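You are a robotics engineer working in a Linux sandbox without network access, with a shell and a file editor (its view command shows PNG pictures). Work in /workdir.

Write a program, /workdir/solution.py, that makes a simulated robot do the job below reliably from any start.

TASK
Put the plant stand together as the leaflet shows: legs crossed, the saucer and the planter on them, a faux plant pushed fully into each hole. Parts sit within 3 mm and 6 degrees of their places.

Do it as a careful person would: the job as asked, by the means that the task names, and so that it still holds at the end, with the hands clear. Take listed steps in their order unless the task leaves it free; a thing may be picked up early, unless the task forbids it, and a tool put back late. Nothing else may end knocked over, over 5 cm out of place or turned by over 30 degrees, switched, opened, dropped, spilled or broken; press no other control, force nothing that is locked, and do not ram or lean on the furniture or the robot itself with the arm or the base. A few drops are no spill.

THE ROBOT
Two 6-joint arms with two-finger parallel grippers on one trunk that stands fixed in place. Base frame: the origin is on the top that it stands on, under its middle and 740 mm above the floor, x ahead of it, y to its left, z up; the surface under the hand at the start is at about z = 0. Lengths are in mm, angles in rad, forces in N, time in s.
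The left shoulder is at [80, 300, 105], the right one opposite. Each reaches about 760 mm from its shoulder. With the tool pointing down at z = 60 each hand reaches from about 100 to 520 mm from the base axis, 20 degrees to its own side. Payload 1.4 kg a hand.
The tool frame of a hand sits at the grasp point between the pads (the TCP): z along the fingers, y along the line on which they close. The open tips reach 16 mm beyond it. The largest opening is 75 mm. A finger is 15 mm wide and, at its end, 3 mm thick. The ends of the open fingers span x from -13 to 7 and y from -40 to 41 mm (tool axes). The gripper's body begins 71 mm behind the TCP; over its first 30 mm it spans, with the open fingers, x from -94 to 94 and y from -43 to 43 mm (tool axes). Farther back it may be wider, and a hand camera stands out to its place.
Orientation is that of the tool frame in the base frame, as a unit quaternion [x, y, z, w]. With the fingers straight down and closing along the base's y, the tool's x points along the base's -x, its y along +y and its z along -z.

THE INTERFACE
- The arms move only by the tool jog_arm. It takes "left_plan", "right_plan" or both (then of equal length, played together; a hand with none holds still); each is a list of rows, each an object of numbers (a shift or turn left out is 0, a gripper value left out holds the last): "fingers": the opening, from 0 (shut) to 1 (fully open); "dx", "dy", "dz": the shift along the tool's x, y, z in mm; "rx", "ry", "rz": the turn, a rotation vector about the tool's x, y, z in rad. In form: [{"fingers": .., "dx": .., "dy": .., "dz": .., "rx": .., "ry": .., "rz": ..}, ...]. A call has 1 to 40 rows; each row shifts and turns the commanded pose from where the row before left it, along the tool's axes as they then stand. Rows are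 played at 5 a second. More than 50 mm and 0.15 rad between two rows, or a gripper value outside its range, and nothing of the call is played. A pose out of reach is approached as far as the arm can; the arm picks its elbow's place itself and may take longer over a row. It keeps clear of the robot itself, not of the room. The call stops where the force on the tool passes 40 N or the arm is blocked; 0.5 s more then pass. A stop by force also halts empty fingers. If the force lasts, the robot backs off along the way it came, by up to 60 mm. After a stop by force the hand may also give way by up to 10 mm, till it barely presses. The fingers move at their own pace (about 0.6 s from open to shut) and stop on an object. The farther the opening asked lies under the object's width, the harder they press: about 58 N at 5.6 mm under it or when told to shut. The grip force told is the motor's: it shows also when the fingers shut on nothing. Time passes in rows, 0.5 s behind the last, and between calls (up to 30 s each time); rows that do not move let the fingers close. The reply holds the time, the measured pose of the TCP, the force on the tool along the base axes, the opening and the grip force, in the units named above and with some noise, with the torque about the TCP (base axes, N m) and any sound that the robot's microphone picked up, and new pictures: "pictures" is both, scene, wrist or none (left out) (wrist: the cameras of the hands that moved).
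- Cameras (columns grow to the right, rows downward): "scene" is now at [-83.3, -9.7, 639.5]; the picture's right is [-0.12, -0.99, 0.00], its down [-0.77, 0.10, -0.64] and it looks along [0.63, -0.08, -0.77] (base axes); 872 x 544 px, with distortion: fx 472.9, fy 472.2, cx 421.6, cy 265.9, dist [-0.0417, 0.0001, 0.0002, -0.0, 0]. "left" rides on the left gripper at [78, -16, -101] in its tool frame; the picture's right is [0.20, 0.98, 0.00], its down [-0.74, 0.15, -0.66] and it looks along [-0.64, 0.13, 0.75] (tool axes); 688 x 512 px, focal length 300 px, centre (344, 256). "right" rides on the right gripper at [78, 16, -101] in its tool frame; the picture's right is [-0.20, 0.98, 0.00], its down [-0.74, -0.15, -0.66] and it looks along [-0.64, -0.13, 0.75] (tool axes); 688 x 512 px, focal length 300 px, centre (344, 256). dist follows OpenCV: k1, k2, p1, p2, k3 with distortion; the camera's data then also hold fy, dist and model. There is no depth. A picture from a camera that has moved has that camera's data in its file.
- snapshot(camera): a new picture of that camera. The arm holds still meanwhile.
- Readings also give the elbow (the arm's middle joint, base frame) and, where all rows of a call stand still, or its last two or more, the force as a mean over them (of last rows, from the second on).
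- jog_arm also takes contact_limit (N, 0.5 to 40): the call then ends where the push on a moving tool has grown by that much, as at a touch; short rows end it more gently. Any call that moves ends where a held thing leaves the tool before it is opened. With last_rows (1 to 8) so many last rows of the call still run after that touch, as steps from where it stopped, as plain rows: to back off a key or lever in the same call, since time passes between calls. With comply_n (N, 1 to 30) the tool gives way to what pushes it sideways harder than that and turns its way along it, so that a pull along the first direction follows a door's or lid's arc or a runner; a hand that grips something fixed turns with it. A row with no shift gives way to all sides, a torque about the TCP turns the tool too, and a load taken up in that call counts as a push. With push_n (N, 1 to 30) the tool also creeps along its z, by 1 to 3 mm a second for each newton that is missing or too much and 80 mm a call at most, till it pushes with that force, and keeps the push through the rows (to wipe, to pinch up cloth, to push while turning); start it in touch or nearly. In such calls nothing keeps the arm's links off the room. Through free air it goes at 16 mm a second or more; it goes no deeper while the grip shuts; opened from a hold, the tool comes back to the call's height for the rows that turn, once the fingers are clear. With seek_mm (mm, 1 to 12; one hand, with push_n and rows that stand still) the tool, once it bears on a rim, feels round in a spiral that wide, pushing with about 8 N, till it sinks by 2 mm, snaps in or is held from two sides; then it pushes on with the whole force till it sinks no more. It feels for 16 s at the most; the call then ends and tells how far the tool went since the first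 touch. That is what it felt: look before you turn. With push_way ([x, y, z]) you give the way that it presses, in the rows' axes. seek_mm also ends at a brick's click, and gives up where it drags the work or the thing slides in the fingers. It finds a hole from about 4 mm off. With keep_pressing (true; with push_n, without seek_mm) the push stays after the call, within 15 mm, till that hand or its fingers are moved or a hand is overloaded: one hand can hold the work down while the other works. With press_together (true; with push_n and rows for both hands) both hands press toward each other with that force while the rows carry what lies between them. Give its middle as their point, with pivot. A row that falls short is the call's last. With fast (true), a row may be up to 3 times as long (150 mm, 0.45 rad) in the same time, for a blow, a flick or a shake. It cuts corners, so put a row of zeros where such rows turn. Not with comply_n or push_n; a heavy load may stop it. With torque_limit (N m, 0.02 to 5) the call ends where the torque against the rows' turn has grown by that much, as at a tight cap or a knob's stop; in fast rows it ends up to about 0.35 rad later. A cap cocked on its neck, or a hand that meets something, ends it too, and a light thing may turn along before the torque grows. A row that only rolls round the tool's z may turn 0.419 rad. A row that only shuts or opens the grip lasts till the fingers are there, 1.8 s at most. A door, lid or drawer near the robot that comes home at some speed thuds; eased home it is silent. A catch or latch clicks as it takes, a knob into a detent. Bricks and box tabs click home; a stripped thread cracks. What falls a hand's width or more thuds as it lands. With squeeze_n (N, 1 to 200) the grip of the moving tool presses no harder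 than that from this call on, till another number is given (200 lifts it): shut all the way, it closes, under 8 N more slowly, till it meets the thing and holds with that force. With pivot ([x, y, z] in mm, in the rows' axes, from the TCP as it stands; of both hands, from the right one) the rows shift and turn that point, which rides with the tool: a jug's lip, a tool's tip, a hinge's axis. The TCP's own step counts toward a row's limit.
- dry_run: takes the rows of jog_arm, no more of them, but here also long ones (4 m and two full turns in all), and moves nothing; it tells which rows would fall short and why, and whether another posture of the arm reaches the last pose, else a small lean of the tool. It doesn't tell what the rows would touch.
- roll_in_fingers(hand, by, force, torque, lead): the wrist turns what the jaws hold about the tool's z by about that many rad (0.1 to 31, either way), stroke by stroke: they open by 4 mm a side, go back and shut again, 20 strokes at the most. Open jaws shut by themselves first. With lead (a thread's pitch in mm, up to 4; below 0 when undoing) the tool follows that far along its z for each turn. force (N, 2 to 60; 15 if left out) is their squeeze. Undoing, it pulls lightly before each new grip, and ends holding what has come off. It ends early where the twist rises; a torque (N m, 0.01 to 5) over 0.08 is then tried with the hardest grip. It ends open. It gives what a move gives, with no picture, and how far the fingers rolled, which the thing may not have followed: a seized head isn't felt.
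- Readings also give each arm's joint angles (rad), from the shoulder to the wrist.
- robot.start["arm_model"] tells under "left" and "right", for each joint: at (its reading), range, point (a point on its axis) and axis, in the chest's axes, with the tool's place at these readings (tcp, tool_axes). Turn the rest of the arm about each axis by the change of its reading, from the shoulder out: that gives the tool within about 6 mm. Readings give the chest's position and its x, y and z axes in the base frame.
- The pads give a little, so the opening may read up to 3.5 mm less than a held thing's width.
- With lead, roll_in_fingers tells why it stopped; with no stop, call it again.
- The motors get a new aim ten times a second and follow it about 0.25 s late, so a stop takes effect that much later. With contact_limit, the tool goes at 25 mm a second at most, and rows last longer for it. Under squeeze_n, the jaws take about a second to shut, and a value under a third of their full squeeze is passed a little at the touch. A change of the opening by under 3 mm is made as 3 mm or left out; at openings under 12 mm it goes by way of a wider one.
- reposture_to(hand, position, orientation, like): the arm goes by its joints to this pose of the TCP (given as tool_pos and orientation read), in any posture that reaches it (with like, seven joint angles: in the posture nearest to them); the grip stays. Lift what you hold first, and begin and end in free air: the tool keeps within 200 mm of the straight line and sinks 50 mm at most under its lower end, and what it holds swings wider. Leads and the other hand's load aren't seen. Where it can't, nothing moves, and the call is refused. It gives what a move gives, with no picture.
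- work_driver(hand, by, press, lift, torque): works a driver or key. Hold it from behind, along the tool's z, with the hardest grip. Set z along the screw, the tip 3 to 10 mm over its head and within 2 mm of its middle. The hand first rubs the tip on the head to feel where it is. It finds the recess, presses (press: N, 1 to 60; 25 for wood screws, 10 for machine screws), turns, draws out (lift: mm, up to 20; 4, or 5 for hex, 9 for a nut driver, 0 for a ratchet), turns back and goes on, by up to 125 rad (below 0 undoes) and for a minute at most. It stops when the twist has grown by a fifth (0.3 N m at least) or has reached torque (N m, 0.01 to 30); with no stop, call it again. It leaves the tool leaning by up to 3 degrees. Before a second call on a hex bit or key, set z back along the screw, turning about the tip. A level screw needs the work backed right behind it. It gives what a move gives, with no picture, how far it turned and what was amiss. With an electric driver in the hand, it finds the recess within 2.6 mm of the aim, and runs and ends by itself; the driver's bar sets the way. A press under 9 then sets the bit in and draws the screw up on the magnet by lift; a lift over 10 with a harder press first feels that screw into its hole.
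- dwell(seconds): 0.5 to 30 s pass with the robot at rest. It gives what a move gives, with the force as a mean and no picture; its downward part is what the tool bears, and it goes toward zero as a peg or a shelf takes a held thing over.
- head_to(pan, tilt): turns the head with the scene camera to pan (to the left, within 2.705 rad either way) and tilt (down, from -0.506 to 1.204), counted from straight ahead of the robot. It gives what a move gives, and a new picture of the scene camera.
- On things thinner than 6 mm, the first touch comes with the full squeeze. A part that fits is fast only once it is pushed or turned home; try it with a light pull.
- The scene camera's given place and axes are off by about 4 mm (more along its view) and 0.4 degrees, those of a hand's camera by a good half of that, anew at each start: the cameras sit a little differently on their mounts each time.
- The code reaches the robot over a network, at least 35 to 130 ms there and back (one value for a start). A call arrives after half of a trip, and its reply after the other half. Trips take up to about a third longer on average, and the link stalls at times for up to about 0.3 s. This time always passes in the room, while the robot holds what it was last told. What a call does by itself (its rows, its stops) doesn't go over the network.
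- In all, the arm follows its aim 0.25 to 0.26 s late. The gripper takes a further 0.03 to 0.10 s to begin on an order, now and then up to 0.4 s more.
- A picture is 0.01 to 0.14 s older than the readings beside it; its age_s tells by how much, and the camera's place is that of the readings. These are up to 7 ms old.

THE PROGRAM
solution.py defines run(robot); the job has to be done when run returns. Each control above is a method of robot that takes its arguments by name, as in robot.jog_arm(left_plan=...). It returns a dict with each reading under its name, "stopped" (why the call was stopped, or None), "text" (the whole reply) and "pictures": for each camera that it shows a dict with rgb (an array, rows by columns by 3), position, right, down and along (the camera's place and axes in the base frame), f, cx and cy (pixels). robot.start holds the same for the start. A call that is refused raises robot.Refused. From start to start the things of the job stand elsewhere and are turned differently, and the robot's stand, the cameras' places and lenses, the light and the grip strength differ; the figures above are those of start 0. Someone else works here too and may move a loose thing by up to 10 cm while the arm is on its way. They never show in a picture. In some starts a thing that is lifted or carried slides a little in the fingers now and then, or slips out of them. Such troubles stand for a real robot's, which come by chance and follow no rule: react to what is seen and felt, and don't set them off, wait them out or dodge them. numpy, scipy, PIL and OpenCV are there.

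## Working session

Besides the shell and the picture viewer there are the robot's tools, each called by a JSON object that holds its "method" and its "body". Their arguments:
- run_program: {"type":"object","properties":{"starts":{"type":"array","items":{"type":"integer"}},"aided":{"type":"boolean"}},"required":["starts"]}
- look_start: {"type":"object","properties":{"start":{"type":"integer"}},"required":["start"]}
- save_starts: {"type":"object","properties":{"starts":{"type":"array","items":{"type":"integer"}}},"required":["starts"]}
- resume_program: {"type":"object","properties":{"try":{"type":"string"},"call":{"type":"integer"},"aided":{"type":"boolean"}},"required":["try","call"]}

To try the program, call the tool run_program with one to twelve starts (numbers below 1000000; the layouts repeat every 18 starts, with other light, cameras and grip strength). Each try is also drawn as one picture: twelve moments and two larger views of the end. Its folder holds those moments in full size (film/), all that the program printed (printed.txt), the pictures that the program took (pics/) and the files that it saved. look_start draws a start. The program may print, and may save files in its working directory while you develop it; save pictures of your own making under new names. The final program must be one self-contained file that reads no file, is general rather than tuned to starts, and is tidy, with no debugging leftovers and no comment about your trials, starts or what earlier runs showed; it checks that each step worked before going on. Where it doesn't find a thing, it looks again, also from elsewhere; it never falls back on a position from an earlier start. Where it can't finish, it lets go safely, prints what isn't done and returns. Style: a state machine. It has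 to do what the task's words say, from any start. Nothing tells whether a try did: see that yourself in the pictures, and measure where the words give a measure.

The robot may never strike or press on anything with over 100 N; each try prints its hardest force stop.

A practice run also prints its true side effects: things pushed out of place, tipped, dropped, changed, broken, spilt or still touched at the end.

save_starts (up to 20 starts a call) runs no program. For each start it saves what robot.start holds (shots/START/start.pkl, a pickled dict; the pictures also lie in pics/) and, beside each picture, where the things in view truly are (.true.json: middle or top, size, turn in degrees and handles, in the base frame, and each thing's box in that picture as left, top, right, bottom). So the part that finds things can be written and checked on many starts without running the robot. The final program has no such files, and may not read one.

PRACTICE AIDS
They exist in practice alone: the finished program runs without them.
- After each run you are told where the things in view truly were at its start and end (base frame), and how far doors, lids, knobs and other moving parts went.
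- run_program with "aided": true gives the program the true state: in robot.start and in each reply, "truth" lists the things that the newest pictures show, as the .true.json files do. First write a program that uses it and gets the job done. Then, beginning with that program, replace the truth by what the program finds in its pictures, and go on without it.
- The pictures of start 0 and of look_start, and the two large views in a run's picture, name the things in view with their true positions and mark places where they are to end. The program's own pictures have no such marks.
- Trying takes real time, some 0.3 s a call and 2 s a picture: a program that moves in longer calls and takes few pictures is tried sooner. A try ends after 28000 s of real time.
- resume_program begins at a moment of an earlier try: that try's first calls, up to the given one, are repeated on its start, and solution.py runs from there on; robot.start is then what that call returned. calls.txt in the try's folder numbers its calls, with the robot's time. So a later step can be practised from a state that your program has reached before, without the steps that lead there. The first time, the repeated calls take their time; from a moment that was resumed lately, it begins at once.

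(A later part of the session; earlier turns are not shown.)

{"method": "run_program", "body": {"starts": [0,1,4,8,11,6], "aided": true}}

```text
start 0: the program ran to its end; ended at 1013 s after 577 calls; force stops 0; side effects: none; picture: runs/021_start0/film.png
truly, at the start (base frame, mm): crossing leg frame middle [428.0, -197.0, 69.0], turned 0.0 degrees; gilt saucer middle [266.0, 264.0, 14.0], turned 158.0 degrees; white planter middle [435.0, 290.0, 47.0], turned 170.0 degrees; faux cactus middle [436.0, 11.0, 21.0], turned 13.0 degrees; faux succulent middle [256.0, -356.0, 29.0], turned 55.0 degrees; faux succulent middle [124.0, -200.0, 29.0], turned 85.0 degrees; plant stand leaflet middle [638.0, 262.0, 133.0], turned -90.0 degrees; notched leg frame middle [368.0, 3.0, 69.0], turned -90.0 degrees; planter project board middle [368.0, 3.0, 15.0], turned -90.0 degrees
truly, at the end (base frame, mm): crossing leg frame middle [368.0, 3.0, 69.0], turned -1.0 degrees; gilt saucer middle [367.0, 4.0, 80.0], turned 138.0 degrees; white planter middle [367.0, 4.0, 117.0], turned 150.0 degrees; faux cactus middle [475.0, 58.0, 21.0], turned 2.0 degrees; faux succulent middle [256.0, -356.0, 29.0], turned 55.0 degrees; faux succulent middle [124.0, -200.0, 29.0], turned 85.0 degrees; notched leg frame middle [368.0, 3.0, 69.0], turned -90.0 degrees; plant stand leaflet middle [638.0, 262.0, 133.0], turned -90.0 degrees; planter project board middle [368.0, 3.0, 15.0], turned -90.0 degrees
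approach: the cactus is not where it was
approach: the left arm was stopped: out of reach
approach: the left arm was stopped: out of reach
approach: the left arm was stopped: out of reach
approach: the left arm was stopped: out of reach
approach: the left arm was stopped: out of reach
approach: the left arm was stopped: out of reach
approach: the left arm was stopped: out of reach
approach: the left arm was stopped: out of reach
approach: the left arm was stopped: out of reach
approach: the left arm was stopped: out of reach
approach: the left arm was stopped: out of reach
approach: the left arm was stopped: out of reach
approach: the left arm was stopped: out of reach
approach: the left arm was stopped: out of reach
approach: the left arm was stopped: out of reach
approach: the left arm was stopped: out of reach
approach: the left arm was stopped: out of reach
approach: the left arm was stopped: out of reach
approach: the left arm was stopped: out of reach
approach: the left arm was stopped: out of reach
approach: the left arm was stopped: out of reach
approach: the left arm was stopped: out of reach
approach: the left arm was stopped: out of reach
approach: the left arm was stopped: out of reach
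approach: the left arm was stopped: out of reach
approach: the left arm was stopped: out of reach
approach: the left arm was stopped: out of reach
approach: the left arm was stopped: out of reach
approach: the left arm was stopped: out of reach
Not in place: succulent, succulent, cactus

start 1: the program ran to its end; ended at 469 s after 247 calls; force stops 0; side effects: none; picture: runs/021_start1/film.png
truly, at the start (base frame, mm): crossing leg frame middle [428.0, -97.0, 69.0], turned 0.0 degrees; gilt saucer middle [243.0, 322.0, 14.0], turned 142.0 degrees; white planter middle [449.0, 359.0, 47.0], turned 60.0 degrees; faux cactus middle [506.0, -32.0, 21.0], turned -53.0 degrees; faux succulent middle [103.0, -88.0, 29.0], turned -120.0 degrees; faux succulent middle [157.0, -196.0, 29.0], turned 52.0 degrees; notched leg frame middle [368.0, 103.0, 69.0], turned -90.0 degrees; planter project board middle [368.0, 103.0, 15.0], turned -90.0 degrees; plant stand leaflet middle [647.0, 370.0, 133.0], turned -90.0 degrees
truly, at the end (base frame, mm): crossing leg frame middle [367.0, 101.0, 69.0], turned -1.0 degrees; gilt saucer middle [368.0, 101.0, 80.0], turned 43.0 degrees; white planter middle [366.0, 103.0, 139.0], turned 38.0 degrees; faux cactus middle [510.0, -38.0, 21.0], turned -53.0 degrees; faux succulent middle [103.0, -88.0, 29.0], turned -120.0 degrees; faux succulent middle [157.0, -196.0, 29.0], turned 52.0 degrees; notched leg frame middle [367.0, 101.0, 69.0], turned -89.0 degrees; planter project board middle [368.0, 103.0, 15.0], turned -90.0 degrees; plant stand leaflet middle [647.0, 370.0, 133.0], turned -90.0 degrees
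align: the planter does not get to its place as it is held
park: there is no spot for the planter
park: there is no spot for the planter
park: there is no spot for the planter
park: there is no spot for the planter
park: there is no spot for the planter
park: there is no spot for the planter
park: there is no spot for the planter
park: there is no spot for the planter
park: there is no spot for the planter
park: there is no spot for the planter
park: there is no spot for the planter
park: there is no spot for the planter
park: there is no spot for the planter
park: there is no spot for the planter
park: there is no spot for the planter
park: there is no spot for the planter
park: there is no spot for the planter
park: there is no spot for the planter
park: there is no spot for the planter
park: there is no spot for the planter
park: there is no spot for the planter
park: there is no spot for the planter
park: there is no spot for the planter
park: there is no spot for the planter
park: there is no spot for the planter
park: there is no spot for the planter
park: there is no spot for the planter
park: there is no spot for the planter
park: there is no spot for the planter
Not in place: planter, succulent, succulent, cactus

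start 4: the program ran to its end; ended at 783 s after 470 calls; force stops 0; side effects: none; picture: runs/021_start4/film.png
truly, at the start (base frame, mm): crossing leg frame middle [428.0, -97.0, 69.0], turned 0.0 degrees; gilt saucer middle [277.0, 349.0, 14.0], turned 62.0 degrees; white planter middle [452.0, 301.0, 47.0], turned -134.0 degrees; faux cactus middle [260.0, 231.0, 21.0], turned 125.0 degrees; faux succulent middle [222.0, -77.0, 35.0], turned -109.0 degrees; faux succulent middle [166.0, -170.0, 28.0], turned 143.0 degrees; notched leg frame middle [368.0, 103.0, 69.0], turned -90.0 degrees; planter project board middle [368.0, 103.0, 15.0], turned -90.0 degrees; plant stand leaflet middle [649.0, 367.0, 133.0], turned -90.0 degrees
truly, at the end (base frame, mm): crossing leg frame middle [369.0, 103.0, 69.0], turned 0.0 degrees; gilt saucer middle [370.0, 104.0, 80.0], turned -15.0 degrees; white planter middle [370.0, 104.0, 117.0], turned 150.0 degrees; faux cactus middle [260.0, 231.0, 21.0], turned 125.0 degrees; faux succulent middle [222.0, -77.0, 35.0], turned -109.0 degrees; faux succulent middle [356.0, 128.0, 151.0], turned 22.0 degrees; notched leg frame middle [368.0, 103.0, 69.0], turned -90.0 degrees; planter project board middle [368.0, 103.0, 15.0], turned -90.0 degrees; plant stand leaflet middle [649.0, 367.0, 133.0], turned -90.0 degrees
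carry: the succulent does not get to its place as it is held
carry: the succulent does not get to its place as it is held
park: there is no spot for the succulent
park: there is no spot for the succulent
park: there is no spot for the succulent
park: there is no spot for the succulent
park: there is no spot for the succulent
park: there is no spot for the succulent
park: there is no spot for the succulent
park: there is no spot for the succulent
park: there is no spot for the succulent
park: there is no spot for the succulent
park: there is no spot for the succulent
park: there is no spot for the succulent
park: there is no spot for the succulent
park: there is no spot for the succulent
park: there is no spot for the succulent
park: there is no spot for the succulent
park: there is no spot for the succulent
park: there is no spot for the succulent
park: there is no spot for the succulent
park: there is no spot for the succulent
park: there is no spot for the succulent
park: there is no spot for the succulent
park: there is no spot for the succulent
park: there is no spot for the succulent
park: there is no spot for the succulent
park: there is no spot for the succulent
park: there is no spot for the succulent
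park: there is no spot for the succulent
Not in place: succulent, succulent, cactus

start 8: the program ran to its end; ended at 862 s after 402 calls; force stops 0; side effects: none; picture: runs/021_start8/film.png
truly, at the start (base frame, mm): crossing leg frame middle [378.0, -147.0, 69.0], turned 0.0 degrees; gilt saucer middle [238.0, 228.0, 14.0], turned -90.0 degrees; white planter middle [398.0, 268.0, 47.0], turned -90.0 degrees; faux cactus middle [220.0, 94.0, 21.0], turned 54.0 degrees; faux succulent middle [148.0, -178.0, 27.0], turned 50.0 degrees; faux succulent middle [221.0, -253.0, 29.0], turned 91.0 degrees; plant stand leaflet middle [594.0, 285.0, 133.0], turned -90.0 degrees; notched leg frame middle [318.0, 53.0, 69.0], turned -90.0 degrees; planter project board middle [318.0, 53.0, 15.0], turned -90.0 degrees
truly, at the end (base frame, mm): crossing leg frame middle [319.0, 53.0, 69.0], turned 0.0 degrees; gilt saucer middle [318.0, 52.0, 80.0], turned -131.0 degrees; white planter middle [318.0, 52.0, 117.0], turned -87.0 degrees; faux cactus middle [346.0, 53.0, 171.0], turned 22.0 degrees; faux succulent middle [303.0, 75.0, 151.0], turned -76.0 degrees; faux succulent middle [305.0, 27.0, 151.0], turned 108.0 degrees; notched leg frame middle [318.0, 53.0, 69.0], turned -90.0 degrees; plant stand leaflet middle [594.0, 285.0, 133.0], turned -90.0 degrees; planter project board middle [318.0, 53.0, 15.0], turned -90.0 degrees
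The plant stand is put together.

start 11: the program ran to its end; ended at 693 s after 268 calls; force stops 0; side effects: none; picture: runs/021_start11/film.png
truly, at the start (base frame, mm): crossing leg frame middle [428.0, -197.0, 69.0], turned 0.0 degrees; gilt saucer middle [248.0, 176.0, 14.0], turned 81.0 degrees; white planter middle [448.0, 218.0, 47.0], turned -90.0 degrees; faux cactus middle [472.0, -14.0, 21.0], turned 23.0 degrees; faux succulent middle [123.0, -174.0, 29.0], turned 106.0 degrees; faux succulent middle [243.0, -381.0, 29.0], turned 49.0 degrees; plant stand leaflet middle [644.0, 209.0, 133.0], turned -92.0 degrees; notched leg frame middle [368.0, 3.0, 69.0], turned -90.0 degrees; planter project board middle [368.0, 3.0, 15.0], turned -90.0 degrees
truly, at the end (base frame, mm): crossing leg frame middle [367.0, 3.0, 69.0], turned 0.0 degrees; gilt saucer middle [367.0, 3.0, 80.0], turned 30.0 degrees; white planter middle [189.0, 296.0, 54.0], turned -1.0 degrees; faux cactus middle [465.0, -17.0, 21.0], turned 23.0 degrees; faux succulent middle [123.0, -174.0, 29.0], turned 106.0 degrees; faux succulent middle [243.0, -381.0, 29.0], turned 49.0 degrees; notched leg frame middle [368.0, 3.0, 69.0], turned -90.0 degrees; planter project board middle [368.0, 3.0, 15.0], turned -90.0 degrees
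carry: the left arm was stopped: stopped in row 10 (left hand): the held thing left the tool; the commanded pose is now the measured one
Not in place: planter, succulent, succulent, cactus

start 6: the program ran to its end; ended at 361 s after 157 calls; force stops 0; side effects: none; picture: runs/021_start6/film.png
truly, at the start (base frame, mm): crossing leg frame middle [428.0, -97.0, 69.0], turned 0.0 degrees; gilt saucer middle [289.0, 321.0, 14.0], turned 72.0 degrees; white planter middle [457.0, 216.0, 47.0], turned 101.0 degrees; faux cactus middle [357.0, -16.0, 21.0], turned 115.0 degrees; faux succulent middle [145.0, -206.0, 29.0], turned 110.0 degrees; faux succulent middle [165.0, -80.0, 29.0], turned 83.0 degrees; notched leg frame middle [368.0, 103.0, 69.0], turned -90.0 degrees; planter project board middle [368.0, 103.0, 15.0], turned -90.0 degrees; plant stand leaflet middle [647.0, 291.0, 133.0], turned -89.0 degrees
truly, at the end (base frame, mm): crossing leg frame middle [367.0, 103.0, 69.0], turned 0.0 degrees; gilt saucer middle [322.0, 284.0, 14.0], turned 52.0 degrees; white planter middle [457.0, 216.0, 47.0], turned 101.0 degrees; faux cactus middle [354.0, -10.0, 21.0], turned 115.0 degrees; faux succulent middle [145.0, -206.0, 29.0], turned 110.0 degrees; faux succulent middle [165.0, -80.0, 29.0], turned 83.0 degrees; notched leg frame middle [367.0, 103.0, 69.0], turned -90.0 degrees; planter project board middle [368.0, 103.0, 15.0], turned -90.0 degrees; plant stand leaflet middle [647.0, 291.0, 133.0], turned -89.0 degrees
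approach: the crossing leg frame has moved
approach: the crossing leg frame has moved
carry: the left arm was stopped: stopped in row 9 (left hand): the held thing left the tool; the commanded pose is now the measured one
Not in place: saucer, planter, succulent, succulent, cactus
```

```bash
cd /workdir/runs; cut -c1-230 021_start8/log.txt | head -175
```

```text
start 0s call0
learn 10s call4
  located notc [ 0.4  0.2 62.4] t0 | cros [  60.3 -200.    62.3] t0 | sauc [-79.8 175.2   8.3] t1 | plan [ 80.2 215.3  40.9] t1 | succ [ -95.9 -306.7   20.2] t4 | succ [-169.5 -230.9   20.4] t124 | cact [-97.7  41.4  14.6] t90
choose 121s call38
approach 121s call38 cact r w75.0 
  look0 call42 rs 89 0 77 62 0 71 76 cact [-97.9  41.3  14.3] t89.5 err[ 0.1  0.3 -0.7] yaw-0 t90
  look1 call45 rs 84 0 73 65 0 73 76 cact [-98.1  41.4  14.6] t89.5 err[-0.1  0.4 -0.4] yaw-0 t90
  settle [-1.2  0.1  0.4 -2.1  0.1 -4.5] 1 [-0.6 -0.9  0.5 -0.9  0.1  1.5]
  settle [-0.6  0.2  0.3 -2.4  0.  -4.1] 5 [-0.3 -0.8  0.   0.5 -0.3  1.2]
take_hold 157s call52 cact r w47.9 
decide 164s call54 cact r w28.1 
  look2 call56 rs 87 0 78 67 0 69 58 cact [-98.   41.7  65.6] t89.5 err[ 0.   0.7 -0.4] yaw0 t90
park 165s call56 cact r w28.1 
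  settle [ 0.3  0.4  0.4 -0.7  1.9 -0.5] 0 [ 0.3  0.4  0.4 -0.7  1.9 -0.5]
  look3 call65 rs 83 87 64 73 72 73 80 cact [  82.3 -135.    13.6] t89.1 err[ 0.3 -0.  -0.4] yaw-0 t90
choose 193s call65 cact r w41.1 [158.8 103.   89.2]
approach 193s call65 cros l w75.0 
  look4 call71 ls 82 84 0 0 68 75 65 cros [  60.4 -200.1   62.3] t0.3 err[ 0.4 -0.1 -0.7] yaw0 t0
  look5 call74 ls 82 79 0 48 71 78 71 cros [  60.2 -200.1   62.2] t0.3 err[ 0.2 -0.1 -0.8] yaw0 t0
  settle [-1.3 -0.2  0.7  2.7  0.8  7.7] 3 [-0.2  0.8 -0.2 -0.  -0.   0.8]
  settle [-0.4 -0.3  0.2  2.6 -0.6  6.7] 4 [-0.2  0.6 -0.1  0.1 -0.3  0.7]
take_hold 226s call82 cros l w40.0 
decide 231s call84 cros l w15.3 
  look6 call86 ls 82 84 0 0 71 76 61 cros [  61.4 -201.   119.9] t0.7 err[ 0.4 -0.  -0.1] yaw0 t1
carry 232s call86 cros l w15.3 
  look7 call90 lrs 82 90 66 63 69 78 62 cros [ -0.5  -2.7 151.8] t1.4 err[ 0.5  0.3 -0.2] yaw0 t1 | notc [ 0.7  0.8 62.9] t0.1 err[ 0.7  0.8 -0.1] yaw0 t0
align 249s call91 cros l w15.3 [ 1.6 34.   2.9]
  look8 call93 lrs 85 84 70 68 73 78 74 cros [ 0.7  2.3 95.6] t2.7 err[ 0.7  0.3 -0.4] yaw-0 t3 | notc [ 0.5  0.2 62.3] t0.1 err[ 0.5  0.2 -0.7] yaw0 t0
  settle [ 0.  -0.8  0.2 -0.1 -2.5  1.6] 8 [ 0.3 -1.   0.9 -0.3 -0.   0.1]
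  look9 call103 lrs 85 86 64 67 69 78 78 cros [ 0.3 -0.7 97. ] t3.1 err[1.3 1.3 0. ] yaw0 t3 | notc [ 1.1  0.8 62.3] t0.1 err[ 1.1  0.8 -0.7] yaw0 t0
  settle [ 0.4 -1.2  0.9  1.   1.2  0.2] 2 [-0.1 -0.8  0.6  0.  -0.2 -0.4]
  look10 call107 lrs 83 85 66 69 73 71 79 cros [ 1.2  0.1 97.8] t2.5 err[ 1.2  0.1 -0.2] yaw0 t2 | notc [ 0.6  0.4 62.1] t0.1 err[ 0.6  0.4 -0.9] yaw0 t0
lower 266s call107 cros l w15.3 [ 1.2 35.3  2.6]
seat 272s call109 cros l w15.3 [0.7 0.2 0.2]
  press 3 [-0.   0.2 -0.  -0.   0.  -0.2]
  look11 call115 lrs 85 86 66 66 75 73 79 cros [ 1.3  0.6 62.6] t0.2 err[ 0.3  0.6 -0.4] yaw0 t0 | notc [ 1.1  0.4 62.2] t0.6 err[ 0.1  0.4 -0.8] yaw0 t1
release 278s call115 cros l w15.3 [0.4 0.1 0.2]
  look12 call120 lrs 85 91 62 54 71 78 63 cros [ 1.5  1.1 62.4] t0.1 err[ 0.5  0.1 -0.6] yaw0 t0 | notc [ 1.5  1.  62.4] t0.7 err[ 0.5  1.  -0.6] yaw-0 t1
choose 289s call120 cros l w28.2 [0.3 0.1 0.3]
approach 289s call120 sauc l w28.2 
  look13 call125 ls 88 81 77 65 73 76 43 sauc [-80.  175.1   8. ] t0.1 err[-0.   0.1  0. ] yaw-0 t0
  look14 call128 ls 72 88 77 51 73 75 45 sauc [-79.8 175.    8.1] t0.1 err[0.2 0.  0.1] yaw-0 t0
  settle [-0.2 -0.1  0.2 -0.4 -0.9 -1.2] 0 [-0.2 -0.1  0.2 -0.4 -0.9 -1.2]
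  settle [-0.3 -0.3  0.2 -0.7  0.3 -0.8] 5 [-0.6 -0.3 -0.1 -0.5 -0.3 -0.2]
take_hold 316s call134 sauc l w22.3 
decide 322s call136 sauc l w5.8 
  look15 call138 ls 88 83 80 46 73 76 48 sauc [-80.4 174.6  64.1] t1.1 err[0.6 0.6 0.1] yaw0 t1
carry 322s call138 sauc l w5.8 
  look16 call142 lrs 88 88 81 73 83 90 85 sauc [  1.4   3.4 150.9] t0.6 err[0.4 0.4 0.9] yaw0 t1 | cros [ 1.2  0.7 62.6] t0.2 err[ 0.2 -0.3 -0.4] yaw0 t0
align 340s call143 sauc l w5.8 [ 5.  70.9 11.6]
  look17 call145 lrs 86 81 86 72 82 91 84 sauc [ -0.7   6.6 143.8] t11.9 err[0.3 0.6 0.8] yaw0 t12 | cros [ 1.   0.9 62.8] t0.2 err[ 0.  -0.1 -0.2] yaw0 t0
  settle [-0.6 -1.  -1.3 -1.1 -3.6  4.3] 6 [ 0.5 -0.7  0.1 -0.3 -0.  -0.8]
  look18 call153 lrs 85 76 85 73 80 92 86 sauc [ -1.7   2.7 148.8] t12.8 err[ 0.3  0.7 -0.2] yaw0 t13 | cros [ 1.3  1.3 62.6] t0.0 err[ 0.3  0.3 -0.4] yaw0 t0
lower 351s call153 sauc l w5.8 [ 2.  75.8 12.8]
seat 358s call155 sauc l w5.8 [1.9 0.3 1.2]
  look19 call157 lrs 84 92 75 71 82 91 84 sauc [ 0.4 -0.3 74.6] t0.4 err[0.4 0.7 0.6] yaw0 t0 | cros [ 0.9  0.7 62.7] t0.1 err[-0.1 -0.3 -0.3] yaw0 t0
release 359s call157 sauc l w5.8 [0.9 1.4 0.4]
  look20 call162 lrs 88 91 81 79 82 92 84 sauc [ 0.9 -0.3 73.9] t0.7 err[ 0.9  0.7 -0.1] yaw0 t0 | cros [ 1.1  0.9 62.7] t0.1 err[ 0.1 -0.1 -0.3] yaw0 t0
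choose 369s call162 sauc l w21.8 [1.  0.7 0.7]
approach 369s call162 plan l w21.8 
  look21 call167 ls 77 62 24 80 75 76 58 plan [ 79.9 214.8  40.4] t0.5 err[-0.1 -0.2 -0.6] yaw-0 t0
  look22 call170 ls 77 60 37 85 75 75 38 plan [ 80.1 215.   40.1] t0.7 err[ 0.1 -0.  -0.9] yaw-0 t0
  settle [-0.6 -0.1 -0.6 -0.5 -0.5 -0.1] 0 [-0.6 -0.1 -0.6 -0.5 -0.5 -0.1]
  settle [-0.1  0.2  0.1  0.   0.9 -1.9] 2 [-0.9 -0.1 -0.1  0.1 -0.2  0.4]
take_hold 392s call173 plan l w21.8 
decide 398s call175 plan l w3.7 
  look23 call177 ls 75 56 26 85 73 77 68 plan [ 77.2 216.5  95. ] t1.0 err[ 0.2 -0.5 -1. ] yaw-0 t0
carry 399s call177 plan l w3.7 
  look24 call181 lrs 88 76 69 87 79 74 74 plan [  0.9   2.9 180.5] t1.3 err[ 0.9 -0.1 -0.5] yaw0 t2 | sauc [ 0.8 -0.1 73.9] t0.7 err[ 0.8  0.9 -0.1] yaw0 t0
align 418s call182 plan l w3.7 [ 4.1 16.8  2.3]
  look25 call184 lrs 83 78 65 86 74 76 74 plan [ -1.7   4.9 126.9] t2.4 err[ 0.3 -0.1 -0.1] yaw0 t2 | sauc [ 0.7 -0.2 74.3] t0.8 err[0.7 0.8 0.3] yaw0 t0
  settle [-1.2 -0.6  0.2  1.6 -4.6  3.7] 5 [-0.1 -0.3 -1.   0.3  0.2 -0.5]
  look26 call191 lrs 86 78 65 87 77 71 74 plan [ -0.4   1.  131.2] t3.1 err[ 0.6  0.  -0.8] yaw0 t3 | sauc [ 0.4 -0.3 74.4] t0.8 err[0.4 0.7 0.4] yaw0 t0
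lower 427s call191 plan l w3.7 [ 0.8 21.1  3.2]
seat 432s call193 plan l w3.7 [1.1 0.5 1. ]
  look27 call195 lrs 90 74 65 88 77 78 74 plan [  1.1   0.6 111.2] t0.4 err[ 0.1  0.6 -0.8] yaw0 t1 | sauc [ 0.7  0.1 74.5] t0.8 err[0.7 1.1 0.5] yaw0 t0
release 433s call195 plan l w3.7 [0.2 1.  1. ]
  look28 call200 lrs 89 78 63 90 77 75 74 plan [  0.8   0.2 111.3] t0.3 err[-0.2  0.2  0.3] yaw-0 t0 | sauc [-0.1 -0.2 74.7] t0.9 err[-0.1  0.8  0.7] yaw0 t0
choose 443s call200 plan l w21.8 [0.6 1.1 0.7]
approach 443s call200 succ r w75.0 
  look29 call206 rs 76 82 59 52 84 80 60 succ [-169.8 -230.2   20.5] t122.5 err[ 0.2  0.8 -0.5] yaw-0 t125
  look30 call209 rs 80 88 74 46 83 78 39 succ [-170.1 -230.    20.3] t122.7 err[-0.1  1.  -0.7] yaw-0 t125
  settle [ 0.5  0.  -1.5 -0.9  2.1  1. ] 1 [-0.9  0.3 -0.7  0.2  0.2  1.7]
  settle [-0.   0.4  0.3 -1.8  0.7 -0.5] 5 [-0.4 -0.2  0.3 -0.8  0.4 -0.7]
take_hold 478s call216 succ r w33.7 
decide 485s call218 succ r w10.9 
  look31 call220 rs 82 86 59 50 87 82 60 succ [-170.1 -230.9   74.2] t125.0 err[-0.1  0.1  0.2] yaw-0 t124
offer 486s call220 succ r w10.9 
  look32 call223 rs 77 55 35 53 66 78 0 succ [-79.9 -17.3 207.8] t81.6 err[ 0.1 -0.3 -0.2] yaw-0 t81
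approach 497s call223 succ l w75.0 
  look33 call227 ls 70 0 31 24 58 80 0 succ [-83.1 -16.1 208.3] t80.4 err[-2.1  0.9  0.3] yaw-0 t81
  look34 call230 ls 60 0 33 40 59 80 0 succ [-83.2 -16.9 208.3] t81.2 err[-2.2  0.1  0.3] yaw-0 t81
  settle [-0.6  0.2 -1.2 -2.2 -0.9  2.6] 2 [-0.4  0.2 -0.9 -0.7 -0.1  0.6]
  settle [-0.1 -0.1 -0.2 -0.1 -0.3 -0.5] 0 [-0.1 -0.1 -0.2 -0.1 -0.3 -0.5]
take_hold 517s call233 succ l w61.9 
decide 528s call237 succ l w42.0 
  look35 call239 l?s 57 0 29 17 74 79 0 succ [-83.5 -17.  222.4] t81.9 err[-2.5  0.   1.4] yaw-0 t81
carry 537s call241 succ l w42.0 
  look36 call245 lrs 87 82 67 82 86 74 0 succ [-13.1  26.  194.4] t0.3 err[-0.1  1.   1.4] yaw0 t0 | plan [  1.2   0.  110.9] t0.5 err[ 0.2  0.  -0.1] yaw-0 t0
align 556s call246 succ l w42.0 [ 0.6 31.1  2.8]
  look37 call248 lrs 85 84 74 86 83 77 0 succ [-13.8  24.5 176. ] t3.4 err[0.2 0.5 1. ] yaw-0 t3 | plan [  0.9   0.1 110.7] t0.6 err[-0.1  0.1 -0.3] yaw-0 t0
  settle [ 0.2  0.4  0.3 -2.4  1.6 -0.1] 3 [ 0.3  0.  -0.4 -0.4  0.2  0.4]
  look38 call253 lrs 85 81 74 83 85 79 0 succ [-15.7  25.8 175.3] t2.6 err[0.3 0.8 0.3] yaw-0 t3 | plan [  1.    0.3 110.7] t0.5 err[-0.   0.3 -0.3] yaw-0 t0
lower 563s call253 succ l w42.0 [ 1.8 30.5  2.2]
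seat 569s call255 succ l w42.0 [0.5 0.4 0. ]
  press 12 [ 0.1  0.1  0.  -0.1 -0.1 -0. ]
  look39 call261 lrs 86 83 80 73 85 77 0 succ [-13.2  23.7 144.1] t0.4 err[-0.2  0.7 -0.9] yaw-0 t0 | plan [  1.4  -0.5 110.6] t0.4 err[ 0.4  0.5 -0.4] yaw-0 t0
release 576s call261 succ l w42.0 [0.8 0.6 0.5]
  look40 call266 lrs 82 82 69 76 84 83 0 succ [-13.   24.  144.3] t1.0 err[ 0.   1.  -0.7] yaw-0 t0 | plan [  1.8  -0.2 110.8] t0.6 err[ 0.8  0.8 -0.2] yaw-0 t0
choose 585s call266 succ l w54.1 [1.2 0.4 1.5]
approach 585s call266 succ r w75.0 
  look41 call272 rs 81 72 52 67 77 61 53 succ [ -95.4 -305.2   21.4] t3.1 err[ 1.6  0.8 -1.6] yaw-0 t0
  look42 call275 rs 74 77 55 71 75 43 49 succ [ -95.4 -304.9   21.5] t2.8 err[ 1.6  1.1 -1.5] yaw-0 t0
  settle [-0.5 -0.5 -0.9 -0.2 -1.6  0.6] 1 [ 0.3 -0.2  0.   0.3  0.4 -0.7]
  settle [ 0.2 -0.2  0.   0.   0.6 -0.2] 0 [ 0.2 -0.2  0.   0.   0.6 -0.2]
take_hold 612s call277 succ r w62.1 
decide 619s call279 succ r w42.0 
  look43 call281 rs 78 74 44 75 80 29 14 succ [ -96.9 -305.    73.9] t1.9 err[ 1.1  1.  -1.1] yaw-0 t2
carry 620s call281 succ r w42.0 
  look44 call285 rls 82 87 53 80 86 85 70 succ [-14.4 -23.5 189.3] t1.2 err[0.6 0.5 0.3] yaw-0 t1 | plan [  1.3  -1.  110.3] t0.5 err[ 0.3  0.  -0.7] yaw-0 t0
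align 638s call286 succ r w42.0 [ 1.9 22.6  0.9]
  look45 call288 rls 86 86 55 81 84 81 59 succ [-11.4 -27.5 166.6] t1.6 err[-0.4  0.5 -0.4] yaw-0 t1 | plan [  0.7  -0.5 110.1] t0.3 err[-0.3  0.5 -0.9] yaw-0 t0
  settle [ 0.8 -0.1 -0.4 -3.   1.6  8.9] 5 [-0.6 -0.6 -0.   0.1  0.2  1.2]
  look46 call295 rls 85 85 64 82 87 83 55 succ [-14.3 -26.5 174.4] t3.5 err[ 0.7 -0.5 -0.6] yaw-0 t2 | plan [  1.4  -1.  110. ] t0.3 err[ 0.4  0.  -1. ] yaw-0 t0
  settle [-1.5 -0.1 -0.5  0.7 -1.1  0.9] 8 [-1.3  0.1  0.2  0.5 -0.7  0.1]
  look47 call305 rls 84 83 54 80 86 85 61 succ [-13.8 -27.1 175.3] t3.6 err[ 0.2 -0.1  0.3] yaw-0 t2 | plan [  1.1  -0.6 110.2] t0.4 err[ 0.1  0.4 -0.8] yaw-0 t0
lower 658s call305 succ r w42.0 [ 1.2 31.1  3.3]
seat 664s call307 succ r w42.0 [0.4 0.1 0.1]
  press 12 [-0.1  0.2 -0.2 -0.1 -2.2 -0.3]
  look48 call313 rls 86 88 72 72 83 84 56 succ [-11.7 -24.6 145.5] t2.6 err[1.3 0.4 0.5] yaw-0 t0 | plan [  1.5  -1.7 109.5] t0.2 err[ 0.5 -0.7 -1.5] yaw-1 t0
  press 20 [-0.3  0.2  0.1 -1.4 -0.8 -1.1]
  look49 call319 rls 85 87 71 74 82 82 53 succ [-12.4 -24.5 145.2] t4.7 err[0.6 2.5 0.2] yaw-0 t0 | plan [  0.9  -1.6 109.6] t0.2 err[-0.1  0.4 -1.4] yaw-1 t0
  press 28 [-0.2 -0.  -0.3  0.7 -1.3 -0.6]
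  look50 call325 rls 86 89 70 75 81 79 56 succ [-11.8 -25.2 145.2] t5.2 err[1.2 1.8 0.2] yaw-0 t0 | plan [  1.4  -2.4 109.6] t0.2 err[ 0.4 -0.4 -1.4] yaw-0 t0
release 692s call325 succ r w42.0 [3.8 1.4 5.4]
  look51 call330 rls 83 86 53 78 80 84 62 succ [-13.4 -27.2 143.7] t3.1 err[-0.4 -0.2 -1.3] yaw0 t0 | plan [  0.2  -2.1 110. ] t0.5 err[ 0.2 -0.1 -1. ] yaw0 t0
choose 701s call330 succ r w54.1 [1.4 0.3 3.1]
approach 701s call330 cact l w75.0 
  look52 call336 ls 85 77 52 71 23 0 76 cact [  83.  -135.2   13.7] t89.6 err[ 1.  -0.2 -1.3] yaw0 t90
  look53 call339 ls 88 78 56 47 0 0 68 cact [  83.5 -134.8   13.6] t89.9 err[ 1.5  0.2 -1.4] yaw-0 t90
  settle [ 0.6  0.1  0.  -1.1  1.2 -5.8] 1 [-0.1 -0.4  0.  -0.1 -0.2  0.1]
  settle [ 0.3 -0.1  0.1 -0.3  0.5 -2.3] 3 [ 0.1 -0.4  0.1  0.3  0.2  0.6]
take_hold 732s call344 cact l w47.9 
decide 740s call346 cact l w28.1 
  look54 call348 ls 88 80 52 71 0 0 61 cact [  82.2 -131.1   59.6] t82.1 err[ 0.2  2.9 -5.4] yaw0 t90
carry 741s call348 cact l w28.1 
  look55 call353 lrs 79 81 60 79 75 79 81 cact [ 30.1   1.9 208.5] t8.8 err[ 1.1 -0.1  0.5] yaw0 t9 | plan [  0.4  -2.1 110.6] t0.6 err[ 0.4 -0.1 -0.4] yaw0 t0
align 764s call354 cact l w28.1 [ 2.9 28.2  1.4]
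  look56 call356 lrs 79 83 66 77 74 69 80 cact [ 24.7   0.2 193.9] t1.1 err[0.7 0.2 0.9] yaw0 t1 | plan [  0.5  -1.9 110.7] t0.5 err[ 0.5  0.1 -0.3] yaw0 t0
  settle [ 0.3 -1.  -0.   0.8  0.1  2.7] 1 [ 0.4 -0.5  0.   0.1 -0.1  1.2]
  look57 call359 lrs 80 82 67 77 74 69 77 cact [ 24.8   0.8 195.4] t1.6 err[0.8 0.8 1.4] yaw0 t2 | plan [  0.3  -1.8 110.6] t0.5 err[ 0.3  0.2 -0.4] yaw1 t0
lower 767s call359 cact l w28.1 [ 2.  30.3  2. ]
seat 773s call361 cact l w28.1 [0.1 0.9 0.3]
  press 12 [ 0.1  0.1  0.2  0.6  1.  -0.5]
  look58 call367 lrs 78 82 68 75 80 75 63 cact [ 28.8  -0.8 165.5] t2.2 err[-0.2 -0.8  0.5] yaw0 t0 | plan [  0.2  -1.1 110.5] t0.4 err[ 0.2 -0.1 -0.5] yaw0 t0
release 781s call367 cact l w28.1 [3.  0.5 2.5]
  look59 call372 lrs 81 80 66 79 81 77 82 cact [ 29.2  -0.6 165.4] t2.7 err[ 0.2 -0.6  0.4] yaw0 t0 | plan [  0.8  -1.1 110.6] t0.5 err[ 0.8 -0.1 -0.4] yaw0 t0
choose 791s call372 cact l w41.1 [3.3 0.4 3.1]
approach 791s call372 cact l w41.1 
  look60 call377 ls 79 0 35 79 70 68 71 cact [ 29.1   0.5 164.6] t2.4 err[ 0.1  0.5 -0.4] yaw0 t0
  look61 call380 ls 83 0 39 76 75 77 69 cact [ 30.    0.  164.3] t1.3 err[ 1.   0.  -0.7] yaw0 t0
  settle [ 0.4 -1.5 -0.5 -0.4 -1.4  0.9] 3 [ 0.4 -1.2  0.3  0.2  0.6 -1.8]
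  settle [-0.4 -0.2 -0.1 -1.  -2.5  1.1] 2 [ 0.5 -0.6  0.  -0.5 -0.4  0.1]
take_hold 821s call386 cact l w48.1 
seat 832s call388 cact l w28.1 [1.6 1.1 1.2]
  press 12 [-0.1  0.1  0.   0.4  0.3 -0.3]
  look62 call394 lrs 89 86 73 82 75 81 66 cact [ 29.2   0.8 164.5] t1.5 err[ 0.2  0.8 -0.5] yaw0 t0 | plan [  0.7  -0.5 110.6] t0.1 err[ 0.7  0.5 -0.4] yaw0 t0
release 838s call394 cact l w28.1 [0.3 0.7 1.4]
  look63 call399 lrs 88 86 68 77 78 77 56 cact [ 28.8   0.9 164.9] t1.3 err[ 0.8  0.9 -0.1] yaw0 t0 | plan [  0.7  -0.7 110.9] t0.2 err[ 0.7  0.3 -0.1] yaw0 t0
choose 848s call399 cact l w41.0 [0.8 0.6 1. ]
finish 848s call399 cact l w41.0 
END 861.6 [('notc', array([1.4, 0.5, 0.2])), ('cros', array([1.3, 0.2, 0.8])), ('sauc', array([2.3, 1.4, 0.4])), ('plan', array([1. , 0.7, 3.4])), ('succ', array([1.2, 0.2, 2.5])), ('succ', array([0.4, 1.1, 0.5])), ('cact', array(
```

```bash
cd /workdir/runs; echo == 0; grep -n -m3 -B7 -A3 "REPLY" 021_start0/log.txt | cut -c1-330 | head -40; echo == 1; grep -n -m1 -B14 "TROUBLE" 021_start1/log.txt | cut -c1-220; echo == 4;  grep -n -m2 -B8 "TROUBLE" 021_start4/log.txt | cut -c1-220
```

```text
== 0
100-  look35 call240 lrs 73 86 61 91 75 85 69 plan [ -0.3   1.5 111.3] t0.6 err[-0.3  0.5 -0.7] yaw0 t1 | sauc [-1.4  1.3 74.8] t0.5 err[-0.4  0.3  0.8] yaw-0 t0
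101-release 499s call240 plan l w3.6 [0.2 1.1 0.9]
102-  look36 call245 lrs 73 85 67 93 81 83 71 plan [ -1.2   1.4 111.1] t0.4 err[-0.2  0.4  0.1] yaw0 t0 | sauc [-2.3  1.8 74.9] t0.5 err[-1.3  0.8  0.9] yaw-0 t0
103-choose 508s call245 plan l w21.6 [0.6 0.9 0.7]
104-approach 508s call245 succ l w21.6 
105-  look37 call250 ls 0 0 0 0 88 81 0 succ [-243.3 -203.6   22.3] t0.6 err[ 0.7 -0.6 -0.7] yaw0 t0
106-  look38 call253 ls 0 0 0 0 88 33 0 succ [-243.2 -204.    22.4] t0.6 err[ 0.8 -1.  -0.6] yaw0 t0
107:   REPLY 254 ['clock: 527.8', "left hand out of reach, approached as far as the arm can: row 1 (row 1: the arm would meet the robot's body; short by 9.0 mm and 0.035 rad)", "left joints allow a turn about the tool's z of: [1.92, -2.269]"]
108-  TROUBLE Trouble('the left arm was stopped: out of reach')
109-recover 528s call254 succ l w61.6 
110-choose 530s call256 succ l w61.6 [323.4 122.9   0.9]
111-approach 530s call256 succ l w61.6 
112-  look39 call260 ls 0 0 0 0 87 77 0 succ [-243.6 -203.8   22.5] t0.7 err[ 0.4 -0.8 -0.5] yaw0 t0
113-  look40 call263 ls 0 0 0 0 86 0 0 succ [-244.  -204.1   22.5] t0.6 err[ 0.  -1.1 -0.5] yaw0 t0
114:   REPLY 264 ['clock: 542.1', 'left hand out of reach, approached as far as the arm can: row 1 (row 1: the arm would meet the other arm; short by 9.0 mm and 0.035 rad)', "left joints allow a turn about the tool's z of: [1.92, -2.269]"]
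115-  TROUBLE Trouble('the left arm was stopped: out of reach')
116-recover 542s call264 succ l w61.6 
117-choose 548s call267 succ l w61.6 [324.  122.8   0.9]
118-approach 548s call267 succ l w61.6 
119-  look41 call271 ls 0 0 0 0 89 78 0 succ [-243.4 -204.1   22.6] t0.7 err[ 0.6 -1.1 -0.4] yaw0 t0
120-  look42 call274 ls 0 0 0 0 84 38 0 succ [-243.3 -203.8   22.6] t0.6 err[ 0.7 -0.8 -0.4] yaw-0 t0
121:   REPLY 275 ['clock: 561.4', 'left hand out of reach, approached as far as the arm can: row 1 (row 1: the arm would meet the other arm; short by 14.0 mm and 0.035 rad)', "left joints allow a turn about the tool's z of: [1.745, -2.269]"]
122-  TROUBLE Trouble('the left arm was stopped: out of reach')
123-recover 561s call275 succ l w61.6 
124-choose 564s call277 succ l w61.6 [323.4 122.7   0.9]
== 1
44-  look15 call125 lrs 93 88 84 83 68 69 81 sauc [ 0.5  0.7 74.7] t0.1 err[ 0.5 -0.3  0.7] yaw0 t0 | cros [ 1.2  0.5 62.8] t0.2 err[ 1.2  0.5 -0.2] yaw0 t0
45-choose 286s call125 sauc l w21.6 [0.6 1.5 0.1]
46-approach 286s call125 plan l w21.6 
47-  look16 call130 ls 83 76 66 85 81 64 0 plan [ 80.3 255.9  42.1] t0.7 err[-0.7 -0.1  1.1] yaw-0 t0
48-  look17 call133 ls 83 73 66 87 81 59 0 plan [ 80.  256.2  41.9] t0.6 err[-1.   0.2  0.9] yaw-0 t0
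49-  settle [-0.1  0.2 -0.3 -1.7  0.3 -1.6] 4 [-0.6  0.1 -0.1 -0.   0.2 -0.7]
50-  settle [ 0.1  0.4  0.2 -2.4  0.7 -1.9] 3 [-0.2 -0.3 -0.  -0.2 -0.3  0.4]
51-take_hold 315s call141 plan l w21.6 
52-decide 321s call143 plan l w4.0 
53-  look18 call145 ls 83 73 68 84 81 61 0 plan [ 78.  255.7  96.3] t0.5 err[0.  0.7 0.3] yaw-0 t1
54-carry 321s call145 plan l w4.0 
55-  look19 call149 lrs 89 82 82 87 81 62 75 plan [ -3.5   1.4 178.4] t0.9 err[ 0.5  0.4 -0.6] yaw-0 t1 | sauc [ 0.3  0.8 74.5] t0.6 err[ 0.3 -0.2  0.5] yaw0 t0
56-align 337s call150 plan l w4.4 [ 9.5 47.5  8.2]
57-  look20 call152 lrs 89 83 70 87 81 66 73 plan [ -5.7   1.6 141.1] t6.4 err[0.3 0.6 0.1] yaw0 t7 | sauc [-0.7 -1.6 74.5] t0.4 err[0.3 0.4 0.5] yaw0 t0
58:  TROUBLE Trouble('the planter does not get to its place as it is held')
== 4
128-  look51 call354 ls 85 74 69 89 67 71 76 succ [-38.1  10.3 235.7] t81.8 err[ 1.9  0.3 -1.3] yaw0 t82
129-  settle [-0.  -0.3  0.4 -3.8 -2.4 -0.3] 2 [ 0.   0.   0.5 -0.3 -0.6 -2.2]
130-  settle [ 0.2 -0.5 -0.2 -0.2 -0.8 -1.4] 1 [-0.2  0.2  0.1 -0.1 -0.9 -0. ]
131-take_hold 588s call358 succ l w61.9 
132-decide 600s call362 succ l w42.2 
133-  look52 call364 ls 84 62 72 90 73 84 75 succ [-37.7  10.9 250.2] t80.6 err[ 1.3  0.9 -0.8] yaw-0 t82
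134-carry 609s call366 succ l w42.2 
135-  look53 call371 lrs 82 81 67 85 48 82 81 succ [-12.7  26.2 190.4] t1.3 err[0.3 0.2 0.4] yaw-0 t2 | plan [  2.2   1.1 111.1] t0.6 err[0.2 0.1 0.1] yaw-0 t0
136:  TROUBLE Trouble('the succulent does not get to its place as it is held')
137-recover 627s call371 succ l w42.2 
138-choose 629s call372 succ l w42.2 [ 1.7 45.4  1.1]
139-decide 629s call372 succ l w42.2 
140-  look54 call374 ls 81 73 64 87 44 80 78 succ [-12.4  25.9 190.2] t1.8 err[ 0.6 -0.1  0.2] yaw-0 t2
141-carry 637s call375 succ l w42.2 
142-  look55 call379 lrs 85 83 74 87 77 79 79 succ [-12.3  24.5 193.5] t1.5 err[-0.3  0.5  1.5] yaw-0 t1 | plan [  2.    1.2 111.1] t0.4 err[0.  0.2 0.1] yaw-0 t0
143:  TROUBLE Trouble('the succulent does not get to its place as it is held')
```

```bash
cd /workdir/runs; echo == 11; tail -n 26 021_start11/log.txt | cut -c1-260; echo == 6; grep -n -m2 -B3 "TROUBLE" 021_start6/log.txt | cut -c1-220; tail -n 18 021_start6/log.txt | cut -c1-260
```

```text
== 11
decide 326s call151 plan l w3.8 
  look18 call153 ls 88 83 81 71 74 60 69 plan [ 76.4 219.4  91.2] t0.3 err[ 2.4  0.4 -1.8] yaw-1 t1
carry 326s call153 plan l w3.8 
   REPLY 154 ['clock: 330.4', "left joints allow a turn about the tool's z of: [1.571, -2.618]", 'heard: thud', 'stopped in row 10 (left hand): the held thing left the tool; the commanded pose is now the measured one']
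  TROUBLE Trouble('the left arm was stopped: stopped in row 10 (left hand): the held thing left the tool; the commanded pose is now the measured one')
recover 330s call154 plan l w0.0 
choose 333s call156 plan l w0.0 
survey 333s call156 plan l w0.0 
  look19 call173 lllrrrs 89 91 83 -- 76 83 87 
  located plan --
choose 385s call173 plan l w74.9 
survey 385s call173 plan l w74.9 
  look20 call207 llllllllrrrrrrrs 95 92 86 -- 85 82 82 
  located plan --
choose 482s call207 plan l w74.9 
survey 482s call207 plan l w74.9 
  look21 call245 llllllllrrrrrrrrs 94 95 85 -- 86 82 84 
  located plan --
choose 610s call245 plan l w74.9 
survey 610s call245 plan l w74.9 
  look22 call268 lllllllrrrs 93 94 83 -- 89 72 84 
  located plan --
choose 693s call268 plan l w74.9 
survey 693s call268 plan l w74.9 
finish 693s call268 plan l w74.9 
END 692.9 
== 6
5-approach 114s call41 cros l w75.0 
6-  look0 call45 ls 81 83 0 26 81 0 0 cros [  58.6 -200.3   62.7] t0.3 err[-1.4 -0.3 -0.3] yaw0 t0
7-  look1 call48 ls 80 79 0 7 80 0 67 cros [  45.1 -201.9   62.2] t0.2 err[-14.9  -1.9  -0.8] yaw1 t0
8:  TROUBLE Trouble('the crossing leg frame has moved')
--
11-approach 144s call50 cros l w40.0 
12-  look2 call54 ls 86 81 0 22 80 0 44 cros [  54.9 -201.2   62.7] t0.4 err[-5.1 -1.2 -0.3] yaw1 t0
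13-  look3 call57 ls 85 87 0 12 81 0 73 cros [  61.4 -199.8   62.2] t0.3 err[ 1.4  0.2 -0.8] yaw0 t0
14:  TROUBLE Trouble('the crossing leg frame has moved')
  look14 call121 ls 83 80 76 80 81 0 0 sauc [-79.  218.1   7.7] t0.3 err[ 0.   0.1 -0.3] yaw0 t0
  look15 call124 ls 83 80 80 86 81 0 0 sauc [-78.8 217.7   8. ] t0.3 err[ 0.2 -0.3  0. ] yaw-0 t0
  settle [ 0.5  1.6 -0.6 -2.2  0.6 -3. ] 4 [-0.6  0.3 -0.3 -0.1 -1.4  0. ]
  settle [-0.2  1.  -0.3 -3.1  0.  -3.6] 1 [-0.2 -0.3 -0.1 -0.2 -0.1  0.1]
take_hold 279s call130 sauc l w22.3 
decide 285s call132 sauc l w6.2 
  look16 call134 ls 82 81 89 87 80 0 0 sauc [-75.8 217.1  59.7] t3.2 err[ 0.2  0.1 -0.3] yaw-0 t3
carry 286s call134 sauc l w6.2 
   REPLY 135 ['clock: 289.9', "left joints allow a turn about the tool's z of: [2.967, -1.396]", 'stopped in row 9 (left hand): the held thing left the tool; the commanded pose is now the measured one']
  TROUBLE Trouble('the left arm was stopped: stopped in row 9 (left hand): the held thing left the tool; the commanded pose is now the measured one')
recover 290s call135 sauc l w0.0 
choose 296s call138 sauc l w0.0 
survey 296s call138 sauc l w0.0 
  look17 call157 lllrrrs 88 90 -- 80 68 36 7 
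  located sauc [-43.7 182.3   1.1] t1
choose 361s call157 sauc l w75.0 [187.4  72.1   0.9]
finish 361s call157 sauc l w75.0 
END 360.6 [('notc', array([0.2, 0.1, 0.3])), ('cros', array([0.2, 0.8, 0.3])), ('sauc', array([187.4,  72.1,   0.9])), ('plan', array([145. ,  70.5,  48.7])), ('succ', array([393.3, 121.7,   0.4])), ('succ', array([246.9, 121.4,   0.6])), ('cact', array([157.9
```

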